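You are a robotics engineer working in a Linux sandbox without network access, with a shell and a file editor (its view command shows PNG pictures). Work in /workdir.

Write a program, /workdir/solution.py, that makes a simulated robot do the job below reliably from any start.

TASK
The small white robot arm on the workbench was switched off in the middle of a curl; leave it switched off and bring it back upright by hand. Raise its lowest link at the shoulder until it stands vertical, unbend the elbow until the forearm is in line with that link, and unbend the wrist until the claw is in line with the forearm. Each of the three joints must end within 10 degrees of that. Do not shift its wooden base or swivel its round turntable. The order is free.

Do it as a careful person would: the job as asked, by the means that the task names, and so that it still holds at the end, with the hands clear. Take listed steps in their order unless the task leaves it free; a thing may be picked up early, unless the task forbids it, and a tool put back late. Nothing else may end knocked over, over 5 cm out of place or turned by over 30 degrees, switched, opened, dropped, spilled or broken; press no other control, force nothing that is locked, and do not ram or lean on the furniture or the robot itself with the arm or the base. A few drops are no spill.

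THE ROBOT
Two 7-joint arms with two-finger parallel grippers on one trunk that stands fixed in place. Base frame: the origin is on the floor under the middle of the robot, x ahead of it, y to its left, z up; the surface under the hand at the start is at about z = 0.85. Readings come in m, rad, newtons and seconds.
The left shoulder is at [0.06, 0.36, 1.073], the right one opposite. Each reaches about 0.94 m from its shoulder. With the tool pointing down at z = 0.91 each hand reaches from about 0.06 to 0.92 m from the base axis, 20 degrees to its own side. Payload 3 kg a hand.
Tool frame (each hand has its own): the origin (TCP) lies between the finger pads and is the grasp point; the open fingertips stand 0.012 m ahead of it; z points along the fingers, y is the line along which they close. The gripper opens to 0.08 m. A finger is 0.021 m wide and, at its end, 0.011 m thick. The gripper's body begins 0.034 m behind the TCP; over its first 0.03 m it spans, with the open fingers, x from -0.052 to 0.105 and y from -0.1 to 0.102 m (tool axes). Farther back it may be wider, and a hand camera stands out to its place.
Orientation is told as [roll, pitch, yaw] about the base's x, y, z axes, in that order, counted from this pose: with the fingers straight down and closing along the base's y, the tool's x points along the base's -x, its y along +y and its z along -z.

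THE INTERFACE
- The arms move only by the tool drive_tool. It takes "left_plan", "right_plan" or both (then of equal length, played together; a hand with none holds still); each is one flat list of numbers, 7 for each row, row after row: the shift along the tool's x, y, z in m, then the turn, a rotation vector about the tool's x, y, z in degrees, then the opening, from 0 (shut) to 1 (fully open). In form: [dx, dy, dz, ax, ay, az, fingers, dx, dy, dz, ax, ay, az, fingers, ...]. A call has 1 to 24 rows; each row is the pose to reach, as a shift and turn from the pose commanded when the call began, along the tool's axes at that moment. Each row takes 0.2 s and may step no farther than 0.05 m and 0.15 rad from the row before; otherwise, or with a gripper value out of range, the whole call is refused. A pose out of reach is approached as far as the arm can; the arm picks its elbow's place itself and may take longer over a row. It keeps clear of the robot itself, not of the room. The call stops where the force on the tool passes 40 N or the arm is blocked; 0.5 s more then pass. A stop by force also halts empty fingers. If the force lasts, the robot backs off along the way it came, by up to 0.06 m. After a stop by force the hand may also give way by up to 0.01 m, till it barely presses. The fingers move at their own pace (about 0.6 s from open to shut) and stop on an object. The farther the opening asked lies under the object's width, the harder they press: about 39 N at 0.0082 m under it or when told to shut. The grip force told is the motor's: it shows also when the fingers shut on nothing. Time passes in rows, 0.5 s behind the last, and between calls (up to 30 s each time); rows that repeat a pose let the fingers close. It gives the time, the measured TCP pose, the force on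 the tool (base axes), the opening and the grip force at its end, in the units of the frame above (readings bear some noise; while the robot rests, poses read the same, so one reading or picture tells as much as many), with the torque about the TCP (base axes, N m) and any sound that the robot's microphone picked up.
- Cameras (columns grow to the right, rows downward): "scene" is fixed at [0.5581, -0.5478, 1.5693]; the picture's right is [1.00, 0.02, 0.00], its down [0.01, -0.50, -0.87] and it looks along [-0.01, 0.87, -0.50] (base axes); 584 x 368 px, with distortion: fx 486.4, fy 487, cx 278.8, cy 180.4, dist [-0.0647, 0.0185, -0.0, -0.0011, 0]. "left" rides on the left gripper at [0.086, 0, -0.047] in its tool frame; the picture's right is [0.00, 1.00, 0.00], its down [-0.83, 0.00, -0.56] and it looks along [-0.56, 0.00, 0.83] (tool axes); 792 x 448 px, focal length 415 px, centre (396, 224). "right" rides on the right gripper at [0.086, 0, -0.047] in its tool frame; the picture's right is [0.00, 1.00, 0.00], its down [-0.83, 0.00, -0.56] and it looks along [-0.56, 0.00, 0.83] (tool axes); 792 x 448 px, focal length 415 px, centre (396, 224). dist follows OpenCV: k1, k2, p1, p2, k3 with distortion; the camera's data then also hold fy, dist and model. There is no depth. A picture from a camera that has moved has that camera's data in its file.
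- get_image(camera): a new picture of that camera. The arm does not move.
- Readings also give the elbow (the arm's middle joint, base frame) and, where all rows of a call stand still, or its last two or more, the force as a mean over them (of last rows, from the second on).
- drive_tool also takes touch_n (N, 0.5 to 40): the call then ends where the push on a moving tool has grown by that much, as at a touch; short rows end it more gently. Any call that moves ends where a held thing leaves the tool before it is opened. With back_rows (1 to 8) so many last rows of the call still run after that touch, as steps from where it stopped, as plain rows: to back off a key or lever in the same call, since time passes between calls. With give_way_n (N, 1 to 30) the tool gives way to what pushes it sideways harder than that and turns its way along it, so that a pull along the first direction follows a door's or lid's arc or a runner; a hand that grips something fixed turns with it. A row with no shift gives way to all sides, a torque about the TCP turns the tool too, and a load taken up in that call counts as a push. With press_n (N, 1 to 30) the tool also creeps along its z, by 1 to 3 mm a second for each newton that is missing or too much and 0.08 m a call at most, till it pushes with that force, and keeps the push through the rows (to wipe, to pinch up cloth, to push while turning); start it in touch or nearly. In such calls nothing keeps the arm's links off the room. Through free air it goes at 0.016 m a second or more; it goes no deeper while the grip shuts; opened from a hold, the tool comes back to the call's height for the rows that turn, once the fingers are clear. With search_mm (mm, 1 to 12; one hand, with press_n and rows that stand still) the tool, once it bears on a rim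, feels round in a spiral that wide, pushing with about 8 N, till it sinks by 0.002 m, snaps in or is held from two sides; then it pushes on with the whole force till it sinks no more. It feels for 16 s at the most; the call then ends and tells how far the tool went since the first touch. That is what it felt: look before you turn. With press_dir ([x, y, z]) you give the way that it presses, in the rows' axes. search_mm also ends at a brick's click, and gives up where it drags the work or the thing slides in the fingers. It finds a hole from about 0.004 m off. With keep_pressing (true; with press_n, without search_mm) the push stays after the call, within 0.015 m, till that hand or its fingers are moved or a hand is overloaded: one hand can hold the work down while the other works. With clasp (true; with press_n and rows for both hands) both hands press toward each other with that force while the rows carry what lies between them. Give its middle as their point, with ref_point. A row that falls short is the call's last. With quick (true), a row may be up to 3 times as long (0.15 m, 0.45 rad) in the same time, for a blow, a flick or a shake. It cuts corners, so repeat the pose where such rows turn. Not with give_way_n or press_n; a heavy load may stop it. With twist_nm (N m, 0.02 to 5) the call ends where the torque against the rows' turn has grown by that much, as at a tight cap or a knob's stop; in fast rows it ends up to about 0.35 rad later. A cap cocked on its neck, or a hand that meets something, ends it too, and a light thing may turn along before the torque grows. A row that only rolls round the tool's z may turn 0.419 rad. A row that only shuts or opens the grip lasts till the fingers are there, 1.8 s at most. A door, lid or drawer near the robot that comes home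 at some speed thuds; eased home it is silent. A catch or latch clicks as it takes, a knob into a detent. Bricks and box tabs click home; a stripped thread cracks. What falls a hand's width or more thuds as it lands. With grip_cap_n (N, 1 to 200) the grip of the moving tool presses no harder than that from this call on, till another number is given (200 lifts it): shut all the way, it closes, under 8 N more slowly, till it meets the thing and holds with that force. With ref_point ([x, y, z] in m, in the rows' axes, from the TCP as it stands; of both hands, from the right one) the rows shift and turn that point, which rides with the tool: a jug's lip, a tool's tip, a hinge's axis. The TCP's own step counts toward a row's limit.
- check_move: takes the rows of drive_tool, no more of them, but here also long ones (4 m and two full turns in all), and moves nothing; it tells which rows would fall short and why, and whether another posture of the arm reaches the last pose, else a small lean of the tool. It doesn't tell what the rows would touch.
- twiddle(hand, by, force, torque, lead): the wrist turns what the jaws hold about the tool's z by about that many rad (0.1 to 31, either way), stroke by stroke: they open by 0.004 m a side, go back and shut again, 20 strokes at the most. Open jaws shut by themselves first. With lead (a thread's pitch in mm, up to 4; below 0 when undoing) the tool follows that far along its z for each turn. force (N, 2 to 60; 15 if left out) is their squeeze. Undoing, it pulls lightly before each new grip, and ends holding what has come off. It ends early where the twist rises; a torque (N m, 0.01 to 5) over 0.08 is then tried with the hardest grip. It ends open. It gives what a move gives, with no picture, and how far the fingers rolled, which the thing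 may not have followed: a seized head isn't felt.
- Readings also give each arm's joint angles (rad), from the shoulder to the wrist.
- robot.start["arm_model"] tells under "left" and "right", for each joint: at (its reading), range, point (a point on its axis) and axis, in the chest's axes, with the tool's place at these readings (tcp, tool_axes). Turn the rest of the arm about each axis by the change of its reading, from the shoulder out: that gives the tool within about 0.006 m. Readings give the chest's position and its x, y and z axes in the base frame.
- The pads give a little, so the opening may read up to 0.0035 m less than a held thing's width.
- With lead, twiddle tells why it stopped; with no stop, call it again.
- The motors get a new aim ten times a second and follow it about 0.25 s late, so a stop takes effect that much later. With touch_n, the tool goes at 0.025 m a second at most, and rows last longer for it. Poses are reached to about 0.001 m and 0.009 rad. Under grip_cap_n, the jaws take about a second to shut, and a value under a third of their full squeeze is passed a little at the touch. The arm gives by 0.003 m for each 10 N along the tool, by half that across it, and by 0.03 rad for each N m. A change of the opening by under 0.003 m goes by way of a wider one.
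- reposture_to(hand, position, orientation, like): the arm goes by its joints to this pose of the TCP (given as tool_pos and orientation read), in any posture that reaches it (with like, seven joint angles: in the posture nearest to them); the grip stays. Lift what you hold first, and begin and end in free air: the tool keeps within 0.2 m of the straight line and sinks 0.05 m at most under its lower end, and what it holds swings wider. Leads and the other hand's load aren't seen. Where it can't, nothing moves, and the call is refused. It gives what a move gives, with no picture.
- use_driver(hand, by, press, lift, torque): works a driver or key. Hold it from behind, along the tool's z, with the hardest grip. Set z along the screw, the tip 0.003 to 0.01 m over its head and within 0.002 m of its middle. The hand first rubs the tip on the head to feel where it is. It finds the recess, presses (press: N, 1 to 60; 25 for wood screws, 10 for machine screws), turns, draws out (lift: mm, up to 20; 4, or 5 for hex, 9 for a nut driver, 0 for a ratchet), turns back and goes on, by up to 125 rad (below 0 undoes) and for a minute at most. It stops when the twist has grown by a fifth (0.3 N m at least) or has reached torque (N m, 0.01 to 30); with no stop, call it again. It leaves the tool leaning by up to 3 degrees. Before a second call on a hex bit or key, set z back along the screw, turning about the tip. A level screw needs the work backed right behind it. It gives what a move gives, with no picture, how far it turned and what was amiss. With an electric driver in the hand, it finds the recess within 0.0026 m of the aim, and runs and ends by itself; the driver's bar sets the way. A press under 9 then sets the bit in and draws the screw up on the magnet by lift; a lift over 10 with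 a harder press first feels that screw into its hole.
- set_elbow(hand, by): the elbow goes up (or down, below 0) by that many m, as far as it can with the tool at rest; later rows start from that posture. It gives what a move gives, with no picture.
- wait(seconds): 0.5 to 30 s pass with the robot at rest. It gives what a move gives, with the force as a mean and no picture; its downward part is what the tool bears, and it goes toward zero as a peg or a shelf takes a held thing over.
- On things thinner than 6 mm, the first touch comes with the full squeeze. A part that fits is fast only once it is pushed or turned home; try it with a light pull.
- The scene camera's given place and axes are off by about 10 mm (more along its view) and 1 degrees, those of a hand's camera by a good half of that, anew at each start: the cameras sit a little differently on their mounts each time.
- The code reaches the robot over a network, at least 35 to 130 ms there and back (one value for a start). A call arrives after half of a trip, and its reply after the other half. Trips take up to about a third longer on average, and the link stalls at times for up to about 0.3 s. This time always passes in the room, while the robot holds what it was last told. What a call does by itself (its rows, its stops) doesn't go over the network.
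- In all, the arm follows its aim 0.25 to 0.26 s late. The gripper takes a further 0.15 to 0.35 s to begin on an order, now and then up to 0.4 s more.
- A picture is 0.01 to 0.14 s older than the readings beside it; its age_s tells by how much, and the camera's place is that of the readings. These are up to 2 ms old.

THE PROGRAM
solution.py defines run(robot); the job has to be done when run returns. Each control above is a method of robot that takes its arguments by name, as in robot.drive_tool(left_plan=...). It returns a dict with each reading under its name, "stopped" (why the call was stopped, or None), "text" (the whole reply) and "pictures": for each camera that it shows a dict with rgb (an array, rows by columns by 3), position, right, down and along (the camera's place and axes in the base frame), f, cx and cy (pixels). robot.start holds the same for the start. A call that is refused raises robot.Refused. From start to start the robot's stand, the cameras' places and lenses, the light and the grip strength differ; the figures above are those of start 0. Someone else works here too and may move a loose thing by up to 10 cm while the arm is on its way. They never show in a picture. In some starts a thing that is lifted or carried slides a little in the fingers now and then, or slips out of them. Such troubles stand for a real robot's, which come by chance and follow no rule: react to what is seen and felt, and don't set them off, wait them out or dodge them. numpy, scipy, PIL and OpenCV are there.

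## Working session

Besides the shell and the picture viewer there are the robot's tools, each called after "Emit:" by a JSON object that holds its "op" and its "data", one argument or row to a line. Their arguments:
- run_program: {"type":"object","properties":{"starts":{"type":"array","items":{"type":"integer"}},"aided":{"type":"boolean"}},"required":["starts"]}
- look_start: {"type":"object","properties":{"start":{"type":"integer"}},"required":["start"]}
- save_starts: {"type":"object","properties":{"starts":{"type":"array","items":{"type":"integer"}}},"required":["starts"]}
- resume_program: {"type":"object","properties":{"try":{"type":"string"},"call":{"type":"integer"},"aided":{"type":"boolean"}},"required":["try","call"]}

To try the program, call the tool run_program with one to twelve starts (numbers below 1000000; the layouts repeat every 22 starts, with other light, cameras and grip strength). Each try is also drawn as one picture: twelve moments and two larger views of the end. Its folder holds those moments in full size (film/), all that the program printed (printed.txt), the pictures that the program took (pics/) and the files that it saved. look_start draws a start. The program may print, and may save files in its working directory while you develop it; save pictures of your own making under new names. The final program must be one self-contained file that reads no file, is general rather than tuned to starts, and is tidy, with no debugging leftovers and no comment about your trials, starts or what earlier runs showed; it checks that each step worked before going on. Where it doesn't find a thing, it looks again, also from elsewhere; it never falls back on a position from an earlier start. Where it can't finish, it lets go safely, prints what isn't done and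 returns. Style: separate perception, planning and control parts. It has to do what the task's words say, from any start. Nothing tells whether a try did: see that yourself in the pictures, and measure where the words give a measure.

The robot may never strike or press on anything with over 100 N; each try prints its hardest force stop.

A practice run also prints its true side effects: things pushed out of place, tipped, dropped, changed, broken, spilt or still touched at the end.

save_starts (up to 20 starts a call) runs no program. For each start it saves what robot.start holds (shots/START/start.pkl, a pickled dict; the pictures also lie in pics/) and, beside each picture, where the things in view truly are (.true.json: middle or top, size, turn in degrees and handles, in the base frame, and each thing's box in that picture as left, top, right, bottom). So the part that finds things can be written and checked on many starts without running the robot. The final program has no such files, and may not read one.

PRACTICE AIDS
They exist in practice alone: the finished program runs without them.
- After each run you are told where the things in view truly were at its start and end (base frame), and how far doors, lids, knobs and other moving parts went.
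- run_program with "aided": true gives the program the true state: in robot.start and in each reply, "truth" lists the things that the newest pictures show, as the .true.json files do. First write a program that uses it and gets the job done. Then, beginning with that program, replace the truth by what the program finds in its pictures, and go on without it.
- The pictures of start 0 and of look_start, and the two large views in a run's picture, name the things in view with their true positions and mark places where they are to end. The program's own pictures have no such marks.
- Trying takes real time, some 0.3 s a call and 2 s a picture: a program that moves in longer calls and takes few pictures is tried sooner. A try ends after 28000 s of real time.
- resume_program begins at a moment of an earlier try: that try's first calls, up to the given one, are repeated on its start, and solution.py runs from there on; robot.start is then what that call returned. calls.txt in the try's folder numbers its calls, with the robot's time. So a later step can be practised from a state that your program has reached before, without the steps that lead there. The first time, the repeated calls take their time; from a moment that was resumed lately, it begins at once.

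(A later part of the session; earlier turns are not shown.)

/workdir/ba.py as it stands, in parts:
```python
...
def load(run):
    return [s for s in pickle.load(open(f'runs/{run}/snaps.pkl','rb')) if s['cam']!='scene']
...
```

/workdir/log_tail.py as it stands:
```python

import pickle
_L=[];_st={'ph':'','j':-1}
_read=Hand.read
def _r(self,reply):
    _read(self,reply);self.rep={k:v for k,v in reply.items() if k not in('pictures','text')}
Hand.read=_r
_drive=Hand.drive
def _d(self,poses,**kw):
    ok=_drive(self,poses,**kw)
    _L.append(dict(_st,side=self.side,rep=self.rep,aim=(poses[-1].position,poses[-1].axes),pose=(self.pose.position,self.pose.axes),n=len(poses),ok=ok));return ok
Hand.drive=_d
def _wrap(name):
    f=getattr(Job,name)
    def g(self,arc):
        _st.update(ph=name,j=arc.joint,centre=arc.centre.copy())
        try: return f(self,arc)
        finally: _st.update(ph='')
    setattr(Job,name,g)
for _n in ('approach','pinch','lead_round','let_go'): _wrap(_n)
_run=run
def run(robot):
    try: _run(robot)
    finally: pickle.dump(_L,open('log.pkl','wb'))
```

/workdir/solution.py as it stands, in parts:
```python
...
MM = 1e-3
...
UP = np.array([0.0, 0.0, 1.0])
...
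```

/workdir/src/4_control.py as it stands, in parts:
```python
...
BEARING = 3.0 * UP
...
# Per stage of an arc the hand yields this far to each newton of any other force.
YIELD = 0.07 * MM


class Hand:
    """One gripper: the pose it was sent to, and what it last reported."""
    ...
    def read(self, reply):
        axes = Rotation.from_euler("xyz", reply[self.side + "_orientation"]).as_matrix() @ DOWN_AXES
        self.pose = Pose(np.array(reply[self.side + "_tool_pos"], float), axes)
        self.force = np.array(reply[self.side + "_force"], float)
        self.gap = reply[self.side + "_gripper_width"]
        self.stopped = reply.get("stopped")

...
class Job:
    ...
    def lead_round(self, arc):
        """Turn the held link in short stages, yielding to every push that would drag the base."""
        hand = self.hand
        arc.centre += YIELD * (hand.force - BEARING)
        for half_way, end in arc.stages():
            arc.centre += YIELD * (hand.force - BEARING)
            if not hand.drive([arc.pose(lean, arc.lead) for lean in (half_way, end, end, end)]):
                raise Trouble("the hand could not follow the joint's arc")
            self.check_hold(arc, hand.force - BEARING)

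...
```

Emit:
{"op": "run_program", "data": {
  "starts": [17390,18455,19562,22843,26172]
}}

```text
start 17390: the program ran to its end; ended at 177 s after 100 calls; force stops 0; side effects: none; picture: runs/016_start17390/film.png
truly, at the start (base frame, m): upper arm link middle [0.67, -0.072, 1.0], turned to 35.0 degrees (shut -90.0, open 90.0); forearm link middle [0.67, 0.011, 1.039], turned to 60.0 degrees (shut -75.0, open 105.0); wrist link middle [0.671, 0.078, 1.013], turned to 50.0 degrees (shut -90.0, open 90.0); long nylon spacer middle [0.864, 0.087, 1.197], turned -90.0 degrees; claw finger middle [0.659, 0.096, 0.987], slid to 0.0 (shut 0.0, open 0.017); large parts bin middle [0.907, 0.075, 1.211], turned -90.0 degrees; small parts bin middle [0.924, 0.205, 1.183], turned -90.0 degrees
truly, at the end (base frame, m): upper arm link middle [0.672, -0.109, 1.012], turned to 0.2 degrees (shut -90.0, open 90.0); forearm link middle [0.672, -0.109, 1.117], turned to -0.0 degrees (shut -75.0, open 105.0); wrist link middle [0.673, -0.108, 1.196], turned to -0.1 degrees (shut -90.0, open 90.0); claw finger middle [0.661, -0.108, 1.227], slid to 0.0 (shut 0.0, open 0.017); arm power switch middle [0.58, -0.036, 0.89], slid to 0.0 (shut 0.0, open 0.014)
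truly, parts that move: upper arm link turns from -90 (shut) to 90 (open) degrees: 35 at the start, -0.3 to 35 on the way, 0.2 at the end; forearm link turns from -75 (shut) to 105 (open) degrees: 60 at the start, -0.1 to 60.4 on the way, -0 at the end; wrist link turns from -90 (shut) to 90 (open) degrees: 50 at the start, -0.1 to 51.1 on the way, -0.1 at the end; claw finger slides from 0 (shut) to 17 (open) mm: 0 at the start, 0 to 0 on the way, 0 at the end; arm power switch slides from 0 (shut) to 14 (open) mm: 0 at the start, 0 to 0 on the way, 0 at the end; curl key slides from 0 (shut) to 2 (open) mm: -0 at the start, -0 to -0 on the way, -0 at the end; home key slides from 0 (shut) to 2 (open) mm: -0 at the start, -0 to -0 on the way, -0 at the end; grip key slides from 0 (shut) to 2 (open) mm: -0 at the start, -0 to -0 on the way, -0 at the end
At the wrist, the link resists with 11 N; looking again.
Done: the shoulder is +0.4 degrees from straight.
Done: the elbow is -0.1 degrees from straight.
Done: the wrist is +0.2 degrees from straight.
The base is 1.8 mm from where it was found, and the turntable has turned by -0.2 degrees.

start 18455: the program ran to its end; ended at 154 s after 86 calls; force stops 0; side effects: none; picture: runs/016_start18455/film.png
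truly, at the start (base frame, m): upper arm link middle [0.67, -0.021, 1.0], turned to 35.0 degrees (shut -90.0, open 90.0); forearm link middle [0.67, 0.061, 1.039], turned to 60.0 degrees (shut -75.0, open 105.0); wrist link middle [0.671, 0.128, 1.013], turned to 50.0 degrees (shut -90.0, open 90.0); claw finger middle [0.659, 0.146, 0.987], slid to 0.0 (shut 0.0, open 0.017); long nylon spacer middle [0.864, 0.137, 1.197], turned -90.0 degrees; hex bolt middle [0.888, 0.125, 1.186], turned 88.0 degrees
truly, at the end (base frame, m): upper arm link middle [0.67, -0.059, 1.012], turned to 0.8 degrees (shut -90.0, open 90.0); forearm link middle [0.67, -0.057, 1.117], turned to 0.3 degrees (shut -75.0, open 105.0); wrist link middle [0.671, -0.055, 1.196], turned to 0.4 degrees (shut -90.0, open 90.0); claw finger middle [0.659, -0.055, 1.227], slid to 0.0 (shut 0.0, open 0.017); arm power switch middle [0.578, 0.013, 0.89], slid to 0.0 (shut 0.0, open 0.014); curl key middle [0.579, -0.033, 0.884], slid to -0.0 (shut 0.0, open 0.002); home key middle [0.579, -0.06, 0.884], slid to -0.0 (shut 0.0, open 0.002)
truly, parts that move: upper arm link turns from -90 (shut) to 90 (open) degrees: 35 at the start, 0.3 to 35 on the way, 0.8 at the end; forearm link turns from -75 (shut) to 105 (open) degrees: 60 at the start, 0.3 to 60.4 on the way, 0.3 at the end; wrist link turns from -90 (shut) to 90 (open) degrees: 50 at the start, 0.4 to 51.7 on the way, 0.4 at the end; claw finger slides from 0 (shut) to 17 (open) mm: 0 at the start, 0 to 0 on the way, 0 at the end; arm power switch slides from 0 (shut) to 14 (open) mm: 0 at the start, 0 to 0 on the way, 0 at the end; curl key slides from 0 (shut) to 2 (open) mm: -0 at the start, -0 to -0 on the way, -0 at the end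; home key slides from 0 (shut) to 2 (open) mm: -0 at the start, -0 to -0 on the way, -0 at the end; turn dial turns from -70 (shut) to 70 (open) degrees: 0 at the start, 0 to 0 on the way, 0 at the end
Done: the shoulder is +0.9 degrees from straight.
Done: the elbow is +0.3 degrees from straight.
Done: the wrist is +0.7 degrees from straight.
The base is 0.1 mm from where it was found, and the turntable has turned by -1.0 degrees.

start 19562: the program ran to its end; ended at 208 s after 114 calls; force stops 0; side effects: none; picture: runs/016_start19562/film.png
truly, at the start (base frame, m): upper arm link middle [0.67, -0.071, 1.0], turned to 35.0 degrees (shut -90.0, open 90.0); forearm link middle [0.67, 0.011, 1.039], turned to 60.0 degrees (shut -75.0, open 105.0); wrist link middle [0.671, 0.078, 1.013], turned to 50.0 degrees (shut -90.0, open 90.0); long nylon spacer middle [0.864, 0.087, 1.197], turned -90.0 degrees; claw finger middle [0.659, 0.096, 0.987], slid to 0.0 (shut 0.0, open 0.017); large parts bin middle [0.907, 0.075, 1.211], turned -90.0 degrees
truly, at the end (base frame, m): upper arm link middle [0.67, -0.109, 1.012], turned to 0.8 degrees (shut -90.0, open 90.0); forearm link middle [0.67, -0.108, 1.117], turned to -0.3 degrees (shut -75.0, open 105.0); wrist link middle [0.67, -0.107, 1.196], turned to -0.6 degrees (shut -90.0, open 90.0); claw finger middle [0.659, -0.107, 1.227], slid to 0.0 (shut 0.0, open 0.017); arm power switch middle [0.578, -0.037, 0.89], slid to 0.0 (shut 0.0, open 0.014)
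truly, parts that move: upper arm link turns from -90 (shut) to 90 (open) degrees: 35 at the start, 0.3 to 35 on the way, 0.8 at the end; forearm link turns from -75 (shut) to 105 (open) degrees: 60 at the start, -0.3 to 60.4 on the way, -0.3 at the end; wrist link turns from -90 (shut) to 90 (open) degrees: 50 at the start, -0.6 to 51.3 on the way, -0.6 at the end; claw finger slides from 0 (shut) to 17 (open) mm: 0 at the start, 0 to 0 on the way, 0 at the end; arm power switch slides from 0 (shut) to 14 (open) mm: 0 at the start, 0 to 0 on the way, 0 at the end; curl key slides from 0 (shut) to 2 (open) mm: -0 at the start, -0 to -0 on the way, -0 at the end; home key slides from 0 (shut) to 2 (open) mm: -0 at the start, -0 to -0 on the way, -0 at the end; turn dial turns from -70 (shut) to 70 (open) degrees: 0 at the start, 0 to 0 on the way, 0 at the end
At the wrist, the link resists with 10 N; looking again.
At the wrist, the link resists with 8 N; looking again.
Done: the shoulder is +0.9 degrees from straight.
Done: the elbow is -0.4 degrees from straight.
Done: the wrist is -0.2 degrees from straight.
The base is 0.3 mm from where it was found, and the turntable has turned by -0.4 degrees.

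start 22843: the program ran to its end; ended at 154 s after 86 calls; force stops 0; side effects: none; picture: runs/016_start22843/film.png
truly, at the start (base frame, m): upper arm link middle [0.67, -0.072, 1.0], turned to 35.0 degrees (shut -90.0, open 90.0); forearm link middle [0.67, 0.011, 1.039], turned to 60.0 degrees (shut -75.0, open 105.0); wrist link middle [0.671, 0.078, 1.013], turned to 50.0 degrees (shut -90.0, open 90.0); claw finger middle [0.659, 0.096, 0.987], slid to 0.0 (shut 0.0, open 0.017)
truly, at the end (base frame, m): upper arm link middle [0.67, -0.11, 1.012], turned to -0.2 degrees (shut -90.0, open 90.0); forearm link middle [0.67, -0.11, 1.117], turned to 0.6 degrees (shut -75.0, open 105.0); wrist link middle [0.671, -0.109, 1.196], turned to -0.2 degrees (shut -90.0, open 90.0); claw finger middle [0.659, -0.109, 1.227], slid to 0.0 (shut 0.0, open 0.017); arm power switch middle [0.578, -0.037, 0.89], slid to 0.0 (shut 0.0, open 0.014)
truly, parts that move: upper arm link turns from -90 (shut) to 90 (open) degrees: 35 at the start, -0.4 to 35 on the way, -0.2 at the end; forearm link turns from -75 (shut) to 105 (open) degrees: 60 at the start, 0.6 to 60.4 on the way, 0.6 at the end; wrist link turns from -90 (shut) to 90 (open) degrees: 50 at the start, -0.2 to 51.2 on the way, -0.2 at the end; claw finger slides from 0 (shut) to 17 (open) mm: 0 at the start, 0 to 0 on the way, 0 at the end; arm power switch slides from 0 (shut) to 14 (open) mm: 0 at the start, 0 to 0 on the way, 0 at the end; curl key slides from 0 (shut) to 2 (open) mm: -0 at the start, -0 to -0 on the way, -0 at the end; home key slides from 0 (shut) to 2 (open) mm: -0 at the start, -0 to -0 on the way, -0 at the end; turn dial turns from -70 (shut) to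 70 (open) degrees: 0 at the start, 0 to 0 on the way, -0 at the end
Done: the shoulder is +0.1 degrees from straight.
Done: the elbow is +0.5 degrees from straight.
Done: the wrist is +0.1 degrees from straight.
The base is 0.4 mm from where it was found, and the turntable has turned by +0.1 degrees.

start 26172: the program ran to its end; ended at 180 s after 100 calls; force stops 0; side effects: none; picture: runs/016_start26172/film.png
truly, at the start (base frame, m): upper arm link middle [0.67, -0.021, 1.0], turned to 35.0 degrees (shut -90.0, open 90.0); forearm link middle [0.67, 0.061, 1.039], turned to 60.0 degrees (shut -75.0, open 105.0); wrist link middle [0.671, 0.128, 1.013], turned to 50.0 degrees (shut -90.0, open 90.0); long nylon spacer middle [0.864, 0.137, 1.197], turned -90.0 degrees; claw finger middle [0.659, 0.146, 0.987], slid to 0.0 (shut 0.0, open 0.017); turn dial middle [0.573, -0.125, 0.893], turned to 0.0 degrees (shut -70.0, open 70.0)
truly, at the end (base frame, m): upper arm link middle [0.67, -0.06, 1.012], turned to -0.2 degrees (shut -90.0, open 90.0); forearm link middle [0.67, -0.061, 1.117], turned to -0.0 degrees (shut -75.0, open 105.0); wrist link middle [0.671, -0.061, 1.196], turned to -0.6 degrees (shut -90.0, open 90.0); claw finger middle [0.659, -0.061, 1.227], slid to 0.0 (shut 0.0, open 0.017); arm power switch middle [0.578, 0.013, 0.89], slid to 0.0 (shut 0.0, open 0.014); curl key middle [0.579, -0.033, 0.884], slid to -0.0 (shut 0.0, open 0.002); home key middle [0.579, -0.06, 0.884], slid to -0.0 (shut 0.0, open 0.002)
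truly, parts that move: upper arm link turns from -90 (shut) to 90 (open) degrees: 35 at the start, -0.6 to 35 on the way, -0.2 at the end; forearm link turns from -75 (shut) to 105 (open) degrees: 60 at the start, -0 to 60.4 on the way, -0 at the end; wrist link turns from -90 (shut) to 90 (open) degrees: 50 at the start, -0.6 to 51.2 on the way, -0.6 at the end; claw finger slides from 0 (shut) to 17 (open) mm: 0 at the start, 0 to 0 on the way, 0 at the end; turn dial turns from -70 (shut) to 70 (open) degrees: 0 at the start, 0 to 0 on the way, -0 at the end; arm power switch slides from 0 (shut) to 14 (open) mm: 0 at the start, 0 to 0 on the way, 0 at the end; curl key slides from 0 (shut) to 2 (open) mm: -0 at the start, -0 to -0 on the way, -0 at the end; home key slides from 0 (shut) to 2 (open) mm: -0 at the start, -0 to -0 on the way, -0 at the end
At the wrist, the link resists with 9 N; looking again.
Done: the shoulder is -0.1 degrees from straight.
Done: the elbow is -0.1 degrees from straight.
Done: the wrist is -0.3 degrees from straight.
The base is 0.8 mm from where it was found, and the turntable has turned by -0.7 degrees.
```

```bash
cd /workdir && cat src/*.py > solution.py && cat > showw.py <<'EOF'
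import pickle,sys,numpy as np
from scipy.spatial.transform import Rotation as R
np.set_printoptions(precision=1,suppress=True,linewidth=200,formatter={'float':'{:5.1f}'.format})
js=[int(c) for c in sys.argv[1]]
for run in sys.argv[2:]:
    print(run)
    for e in pickle.load(open(f'runs/{run}/log.pkl','rb')):
        if e['ph'] not in('pinch','lead_round') or e['j'] not in js: continue
        r=e['rep'];s=e['side'];A=e['aim'][1]
        print(e['j'],e['ph'][:5],'%5.1f'%np.degrees(np.arctan2(A[1,0],A[2,0])),'Fw',np.array(r[s+'_force']),'T',np.array(r[s+'_wrist_torque'])*100,'err',(e['pose'][0]-e['aim'][0])*1000,np.degrees(R.from_matrix(e['pose'][1]@A.T).as_rotvec()),'gap %.1f'%(r[s+'_gripper_width']*1000))
EOF
python showw.py 2 016_start17390 016_start19562 016_start26172 016_start22843
```

```text
016_start17390
2 pinch  51.8 Fw [  0.9   0.2   0.0] T [  2.0  -1.0   1.0] err [ -0.0  -0.5   0.2] [  0.1  -0.0  -0.2] gap 59.8
2 pinch  51.8 Fw [  0.8  -0.7  -0.1] T [  8.0  -1.0  -2.0] err [ -0.0  -0.6  -0.2] [  0.3  -0.0  -0.2] gap 21.6
2 lead_  46.9 Fw [  0.5   0.2  -7.8] T [ 22.0  -9.0   2.0] err [  0.5  -0.3   0.7] [  0.1  -0.2  -0.1] gap 21.6
2 pinch  46.4 Fw [  0.0   0.2  -0.5] T [  1.0  -2.0   0.0] err [  1.4   0.6   0.5] [ -0.0  -0.3  -0.1] gap 59.5
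2 pinch  46.4 Fw [ -1.4   0.0  -0.8] T [ 14.0  -3.0   1.0] err [  1.4   0.5  -0.1] [  0.2  -0.3  -0.1] gap 21.6
2 lead_  41.5 Fw [  0.9   0.2   0.4] T [  7.0 -10.0   3.0] err [  1.1  -0.1   0.7] [  0.1  -0.2   0.0] gap 21.6
2 lead_  36.9 Fw [  0.2   0.6   2.1] T [ -4.0  14.0  -1.0] err [  1.2  -0.1   0.6] [ -0.1  -0.2  -0.1] gap 21.6
2 lead_  32.3 Fw [  0.3   0.1   3.2] T [ -6.0   1.0  -3.0] err [  1.4   0.5   0.9] [ -0.2  -0.2  -0.1] gap 21.6
2 lead_  27.7 Fw [  2.4  -0.5   3.3] T [ -3.0  -1.0  -1.0] err [  1.2   0.8   1.0] [ -0.2  -0.1   0.0] gap 21.6
2 lead_  23.1 Fw [  1.1   0.2   4.3] T [ -5.0   9.0  -5.0] err [  1.1   1.2   0.9] [ -0.2  -0.1   0.0] gap 21.6
2 lead_  18.5 Fw [  2.6   1.6   3.3] T [  0.0   8.0  -1.0] err [  0.9   0.6   0.8] [ -0.0  -0.1   0.1] gap 21.6
2 lead_  13.9 Fw [  2.9  -0.4   2.1] T [ -4.0  18.0   2.0] err [  0.6   0.2   0.8] [ -0.2  -0.1   0.2] gap 21.6
2 lead_   9.3 Fw [  2.8   0.9   2.1] T [  4.0   7.0   1.0] err [  0.6  -0.1   0.8] [  0.1  -0.0   0.2] gap 21.6
2 lead_   4.7 Fw [ -0.3   1.4   1.3] T [ -2.0   5.0   0.0] err [  0.6   0.1   0.8] [ -0.0  -0.0  -0.3] gap 21.6
2 lead_   0.1 Fw [  0.1   0.1   0.0] T [ -2.0   8.0   2.0] err [  0.6   0.6   0.9] [ -0.0  -0.0  -0.3] gap 21.6
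016_start19562
2 pinch  52.0 Fw [  1.2   1.2  -0.4] T [  1.0   1.0   3.0] err [  0.4   0.0  -1.1] [ -0.4  -0.0   0.1] gap 60.3
2 pinch  52.0 Fw [  0.1   0.2   0.3] T [ 13.0  -1.0   5.0] err [  0.4  -0.1  -1.2] [ -0.2  -0.0   0.1] gap 21.7
2 lead_  47.1 Fw [ -1.1  -0.1  -0.2] T [  9.0  -3.0   1.0] err [  0.2  -0.8  -0.7] [  0.0   0.1   0.2] gap 21.7
2 lead_  42.4 Fw [  0.3   0.3  -6.6] T [ 12.0 -13.0   3.0] err [  0.3  -0.3  -0.1] [  0.2  -0.0   0.3] gap 21.7
2 pinch  42.0 Fw [  0.0   0.0   0.1] T [  0.0   0.0   2.0] err [  1.1  -0.4  -0.3] [ -0.1  -0.0   0.3] gap 60.3
2 pinch  42.0 Fw [ -0.8   0.0   0.7] T [  7.0   0.0   0.0] err [  1.0  -0.2  -0.9] [  0.1  -0.0   0.3] gap 21.7
2 lead_  37.1 Fw [  0.1   0.2  -1.4] T [ 14.0   0.0  -1.0] err [  0.9  -0.3  -0.3] [  0.1  -0.1   0.3] gap 21.7
2 lead_  32.5 Fw [  0.6  -0.6  -5.4] T [ 11.0   5.0  -2.0] err [  0.9  -0.2   0.1] [ -0.1  -0.0   0.4] gap 21.7
2 pinch  32.6 Fw [ -0.2  -0.3   0.0] T [ -1.0   0.0  -2.0] err [  1.1  -1.3  -0.3] [ -0.3   0.2  -0.0] gap 59.6
2 pinch  32.6 Fw [ -0.1   0.5   0.1] T [ -1.0  -2.0   2.0] err [  0.9  -1.2  -0.0] [ -0.3   0.2  -0.1] gap 21.7
2 lead_  27.7 Fw [  1.4   0.7   2.3] T [  1.0   2.0   2.0] err [  0.7  -0.8   0.4] [ -0.5   0.2   0.0] gap 21.7
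2 lead_  23.1 Fw [  0.7   0.3   1.1] T [ -2.0  14.0  -1.0] err [  1.0  -0.6   0.5] [ -0.1   0.2   0.2] gap 21.7
2 lead_  18.5 Fw [ -1.2  -1.0   2.2] T [ -3.0  15.0   1.0] err [  0.6  -0.5   0.7] [ -0.4   0.2   0.0] gap 21.7
2 lead_  13.9 Fw [  0.3   0.1   2.3] T [  0.0   5.0  -3.0] err [  0.7   0.3   0.6] [ -0.4   0.2   0.0] gap 21.7
2 lead_   9.3 Fw [  2.7   0.9   1.9] T [  2.0  -1.0   6.0] err [  0.6  -0.1   0.7] [ -0.4   0.2   0.1] gap 21.7
2 lead_   4.6 Fw [  1.1   0.7   1.5] T [  1.0   4.0   0.0] err [  0.4  -0.6   1.1] [ -0.3   0.2   0.2] gap 21.7
2 lead_   0.0 Fw [  0.1   0.5   2.9] T [ -3.0  10.0   3.0] err [  0.4  -0.4   1.1] [ -0.0   0.2   0.0] gap 21.7
016_start26172
2 pinch  51.4 Fw [ -0.1   0.4  -0.6] T [ -1.0  -1.0  -1.0] err [  0.3   1.5  -1.9] [  0.2   0.3   0.4] gap 59.5
2 pinch  51.4 Fw [  0.3   0.7   0.3] T [ 10.0  -5.0   4.0] err [  0.3   1.5  -2.4] [  0.5   0.2   0.3] gap 21.7
2 lead_  46.4 Fw [ -0.7  -0.1  -0.6] T [  9.0  -4.0   2.0] err [  0.4   1.6  -1.8] [  0.0   0.1   0.2] gap 21.7
2 lead_  41.8 Fw [  0.5   0.6  -6.1] T [ 14.0  -8.0  -2.0] err [  0.2   1.3  -1.2] [  0.4  -0.0   0.1] gap 21.7
2 pinch  41.4 Fw [ -0.1  -0.6   0.1] T [  2.0   0.0   1.0] err [ -0.1   0.0  -0.3] [ -0.0   0.2   0.3] gap 60.0
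2 pinch  41.4 Fw [ -0.2  -0.3   0.7] T [ -8.0   0.0   0.0] err [ -0.4   0.5  -0.8] [  0.1   0.2   0.4] gap 21.7
2 lead_  36.5 Fw [ -1.4   0.6   0.8] T [  1.0 -15.0   3.0] err [ -0.4   0.4  -0.5] [ -0.0   0.2   0.4] gap 21.7
2 lead_  31.9 Fw [ -0.4  -0.4   4.4] T [ -9.0 -12.0  -4.0] err [ -0.4   0.8  -0.3] [ -0.2   0.1   0.4] gap 21.7
2 lead_  27.3 Fw [  0.2  -0.5   3.0] T [-10.0 -10.0  -3.0] err [ -0.3   0.8  -0.4] [  0.1   0.2   0.4] gap 21.7
2 lead_  22.6 Fw [ -0.7  -1.0   3.5] T [ -4.0 -21.0   1.0] err [ -0.5   1.2  -0.2] [ -0.1   0.2   0.4] gap 21.7
2 lead_  18.0 Fw [ -2.1   0.3   3.4] T [  1.0 -13.0   0.0] err [ -0.2   1.1  -0.4] [  0.1   0.2   0.4] gap 21.7
2 lead_  13.4 Fw [  0.8  -0.3   2.1] T [ -4.0 -10.0  -1.0] err [  0.0   0.9  -0.5] [ -0.1   0.2   0.4] gap 21.7
2 lead_   8.8 Fw [ -1.1   0.2   3.0] T [ -5.0 -12.0   2.0] err [ -0.2   1.2  -0.2] [  0.0   0.2   0.3] gap 21.7
2 lead_   4.2 Fw [ -1.6  -0.8   3.5] T [ -4.0   1.0   2.0] err [ -0.1   1.3  -0.2] [ -0.0   0.2   0.4] gap 21.7
2 lead_  -0.4 Fw [ -0.7   1.2   0.6] T [  3.0  -2.0  -2.0] err [  0.1   1.2  -0.5] [  0.4   0.2   0.4] gap 21.7
016_start22843
2 pinch  51.6 Fw [  1.4  -0.2   0.1] T [  0.0   1.0  -1.0] err [  0.2   0.2  -0.9] [  0.0   0.0   0.2] gap 59.5
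2 pinch  51.6 Fw [ -0.2   0.3  -0.1] T [  4.0   2.0   1.0] err [  0.2   0.2  -1.3] [  0.0   0.0   0.2] gap 21.5
2 lead_  46.7 Fw [  0.7   0.2   0.6] T [  2.0  -3.0   1.0] err [  0.2   0.2  -0.8] [  0.0  -0.0   0.3] gap 21.5
2 lead_  42.0 Fw [  2.3  -0.9   2.0] T [ -2.0 -20.0  -3.0] err [  0.2   0.1  -0.6] [ -0.1  -0.0   0.2] gap 21.5
2 lead_  37.4 Fw [  3.0  -1.0  -0.1] T [ -2.0  -4.0   1.0] err [ -0.4   0.2  -0.2] [ -0.2  -0.1   0.3] gap 21.5
2 lead_  32.7 Fw [  1.9  -0.9   3.0] T [ -1.0 -10.0  -1.0] err [ -0.3  -0.0  -0.1] [ -0.1  -0.0   0.3] gap 21.5
2 lead_  28.1 Fw [  1.9  -0.2   3.0] T [ -1.0   6.0   0.0] err [ -0.5   0.3  -0.3] [ -0.2  -0.0   0.3] gap 21.5
2 lead_  23.4 Fw [ -0.4  -0.4   2.3] T [ -1.0   2.0   3.0] err [ -0.6  -0.4  -0.1] [ -0.3  -0.1   0.3] gap 21.5
2 lead_  18.8 Fw [  0.4   0.9   3.6] T [ -1.0  -7.0   6.0] err [ -0.6  -0.2  -0.1] [ -0.3  -0.0   0.3] gap 21.5
2 lead_  14.1 Fw [  0.2  -0.2   4.4] T [  1.0   1.0  -2.0] err [ -0.6  -0.1  -0.1] [ -0.3  -0.0   0.3] gap 21.5
2 lead_   9.5 Fw [  2.0  -0.3   3.8] T [ -1.0  -7.0  -2.0] err [ -0.7   0.1  -0.1] [  0.0  -0.0   0.4] gap 21.5
2 lead_   4.9 Fw [  0.2  -0.4   4.9] T [ -1.0 -16.0  -2.0] err [ -0.6   0.4  -0.3] [ -0.4  -0.0   0.4] gap 21.5
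2 lead_   0.2 Fw [ -0.9  -0.2   3.8] T [ -2.0   2.0  -5.0] err [ -0.9   0.4  -0.4] [ -0.1  -0.0   0.3] gap 21.5
```

```bash
cd /workdir && cat > drift.py <<'EOF'
import pickle,sys,glob,numpy as np
np.set_printoptions(precision=1,suppress=True,linewidth=200,formatter={'float':'{:5.1f}'.format})
arcs=[]
for f in [g for p in sys.argv[1:] for g in sorted(glob.glob(f'runs/{p}*/log.pkl'))]:
    L=[e for e in pickle.load(open(f,'rb')) if e['ph'] in('pinch','lead_round')]
    cur=None
    for a,b in zip(L,L[1:]):
        if a['ph']=='pinch' and b['ph']=='lead_round': cur=[a];arcs.append((f.split('/')[1],cur))
        if b['ph']=='lead_round': cur.append(b)
for j in range(3):
    for n,c in arcs:
        if c[0]['j']!=j: continue
        err=np.array([e['pose'][0]-e['aim'][0] for e in c])*1000;F=np.array([e['rep'][e['side']+'_force'] for e in c])
        print(j,n[4:],c[0]['side'][0],'dz',(err[1:5,2]-err[0,2]),'dy',(err[1:4,1]-err[0,1]),'Fz',F[:,2])
EOF
python drift.py 016; ls runs/*/log.pkl | cut -d/ -f2 | tr '\n' ' '
```

```text
0 start17390 l dz [  0.7   0.7   1.0   1.5] dy [ -0.7  -0.4  -0.7] Fz [ -0.6   2.2  -1.1  -3.2   2.5   6.3   3.9   3.9   2.8]
0 start18455 l dz [  1.1   1.2   1.1   1.3] dy [ -0.3  -0.4  -0.2] Fz [  0.7   0.4   2.0   0.9   1.4   2.7   3.8   3.8   4.4]
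0 start19562 l dz [  1.1   1.1   1.0   0.7] dy [ -0.1   0.4   0.6] Fz [ -0.3   3.0   3.4   4.2   2.7   3.1   4.1   2.4   2.8]
0 start22843 l dz [  1.2   1.0   1.1   1.3] dy [ -0.9  -1.3  -0.7] Fz [  0.5   3.4   1.5   0.2   1.6   2.1   3.6   0.2   0.3]
0 start26172 l dz [  1.2   1.3   1.4   1.2] dy [ -0.9  -0.4  -0.6] Fz [ -1.1   1.4   1.1   3.5   1.7   3.3   1.6   3.1   1.2]
1 start17390 l dz [  0.6   0.8   1.0   1.2] dy [ -1.1  -0.5  -0.4] Fz [  0.7  -0.9  -0.7   0.5   1.7   3.0   1.5  -0.1   2.6   2.6   4.0   3.9   2.8   4.1]
1 start18455 l dz [  1.2   1.1   1.4   1.7] dy [ -0.1   0.4   0.5] Fz [ -0.6  -3.0  -0.1  -0.4   0.2   1.4   0.6   3.0   3.0   3.7   3.8   4.3   4.4   2.2]
1 start19562 l dz [  1.2   1.0   1.1   1.7] dy [  0.4   1.0   1.2] Fz [  0.4  -1.7  -2.4  -3.0  -2.8   1.8   2.1   2.2   3.8   2.5   2.4   3.5   1.5   3.4]
1 start22843 l dz [  1.1   1.6   1.6   1.7] dy [  0.2  -0.4  -0.2] Fz [ -1.0  -2.5  -1.7   0.5  -2.7   2.7   3.7   2.7   2.8   2.7   4.8   3.7   2.7   5.5]
1 start26172 l dz [  1.3   1.1   0.8   1.0] dy [ -0.2  -0.3  -0.3] Fz [  0.1   0.1   2.4   0.7   0.1   0.4   3.0   1.6   2.9   3.5   3.4   2.7   2.4   3.7]
2 start17390 l dz [  0.9] dy [  0.3] Fz [ -0.1  -7.8]
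2 start17390 l dz [  0.8   0.7   0.9   1.0] dy [ -0.5  -0.6   0.1] Fz [ -0.8   0.4   2.1   3.2   3.3   4.3   3.3   2.1   2.1   1.3   0.0]
2 start18455 l dz [  0.6   0.9   1.3   1.3] dy [ -0.4  -0.5  -1.6] Fz [  0.1   1.2   0.6   1.5   1.9   2.7   2.8   1.0   2.2   3.1   1.6   3.6]
2 start19562 l dz [  0.5   1.1] dy [ -0.7  -0.2] Fz [  0.3  -0.2  -6.6]
2 start19562 l dz [  0.6   1.0] dy [ -0.1   0.0] Fz [  0.7  -1.4  -5.4]
2 start19562 l dz [  0.4   0.5   0.8   0.6] dy [  0.4   0.6   0.7] Fz [  0.1   2.3   1.1   2.2   2.3   1.9   1.5   2.9]
2 start22843 l dz [  0.5   0.7   1.1   1.2] dy [  0.1  -0.1   0.1] Fz [ -0.1   0.6   2.0  -0.1   3.0   3.0   2.3   3.6   4.4   3.8   4.9   3.8]
2 start26172 l dz [  0.6   1.2] dy [  0.1  -0.2] Fz [  0.3  -0.6  -6.1]
2 start26172 l dz [  0.4   0.5   0.4   0.6] dy [ -0.2   0.3   0.3] Fz [  0.7   0.8   4.4   3.0   3.5   3.4   2.1   3.0   3.5   0.6]
008_start100 008_start101 008_start102 009_start0 009_start4 010_start2 010_start4 012_start11876 012_start7308 016_start17390 016_start18455 016_start19562 016_start22843 016_start26172 
```

```bash
cd /workdir && python - <<'EOF'
c=open('src/4_control.py').read()
c=c.replace('''YIELD = 0.07 * MM
''','''YIELD = 0.07 * MM
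# The hand rises above its aim as it sets off, so it aims this much lower.
SINK = 0.8 * MM
''')
c=c.replace('''        arc.centre += YIELD * (hand.force - BEARING)
        for half_way''','''        arc.centre -= SINK * UP
        for half_way''')
open('src/4_control.py','w').write(c)
EOF
cat src/*.py log_tail.py > solution.py; sed -n '/def lead_round/,/def let_go/p' solution.py
```

```text
    def lead_round(self, arc):
        """Turn the held link in short stages, yielding to every push that would drag the base."""
        hand = self.hand
        arc.centre -= SINK * UP
        for half_way, end in arc.stages():
            arc.centre += YIELD * (hand.force - BEARING)
            if not hand.drive([arc.pose(lean, arc.lead) for lean in (half_way, end, end, end)]):
                raise Trouble("the hand could not follow the joint's arc")
            self.check_hold(arc, hand.force - BEARING)

    def let_go(self, arc):
```

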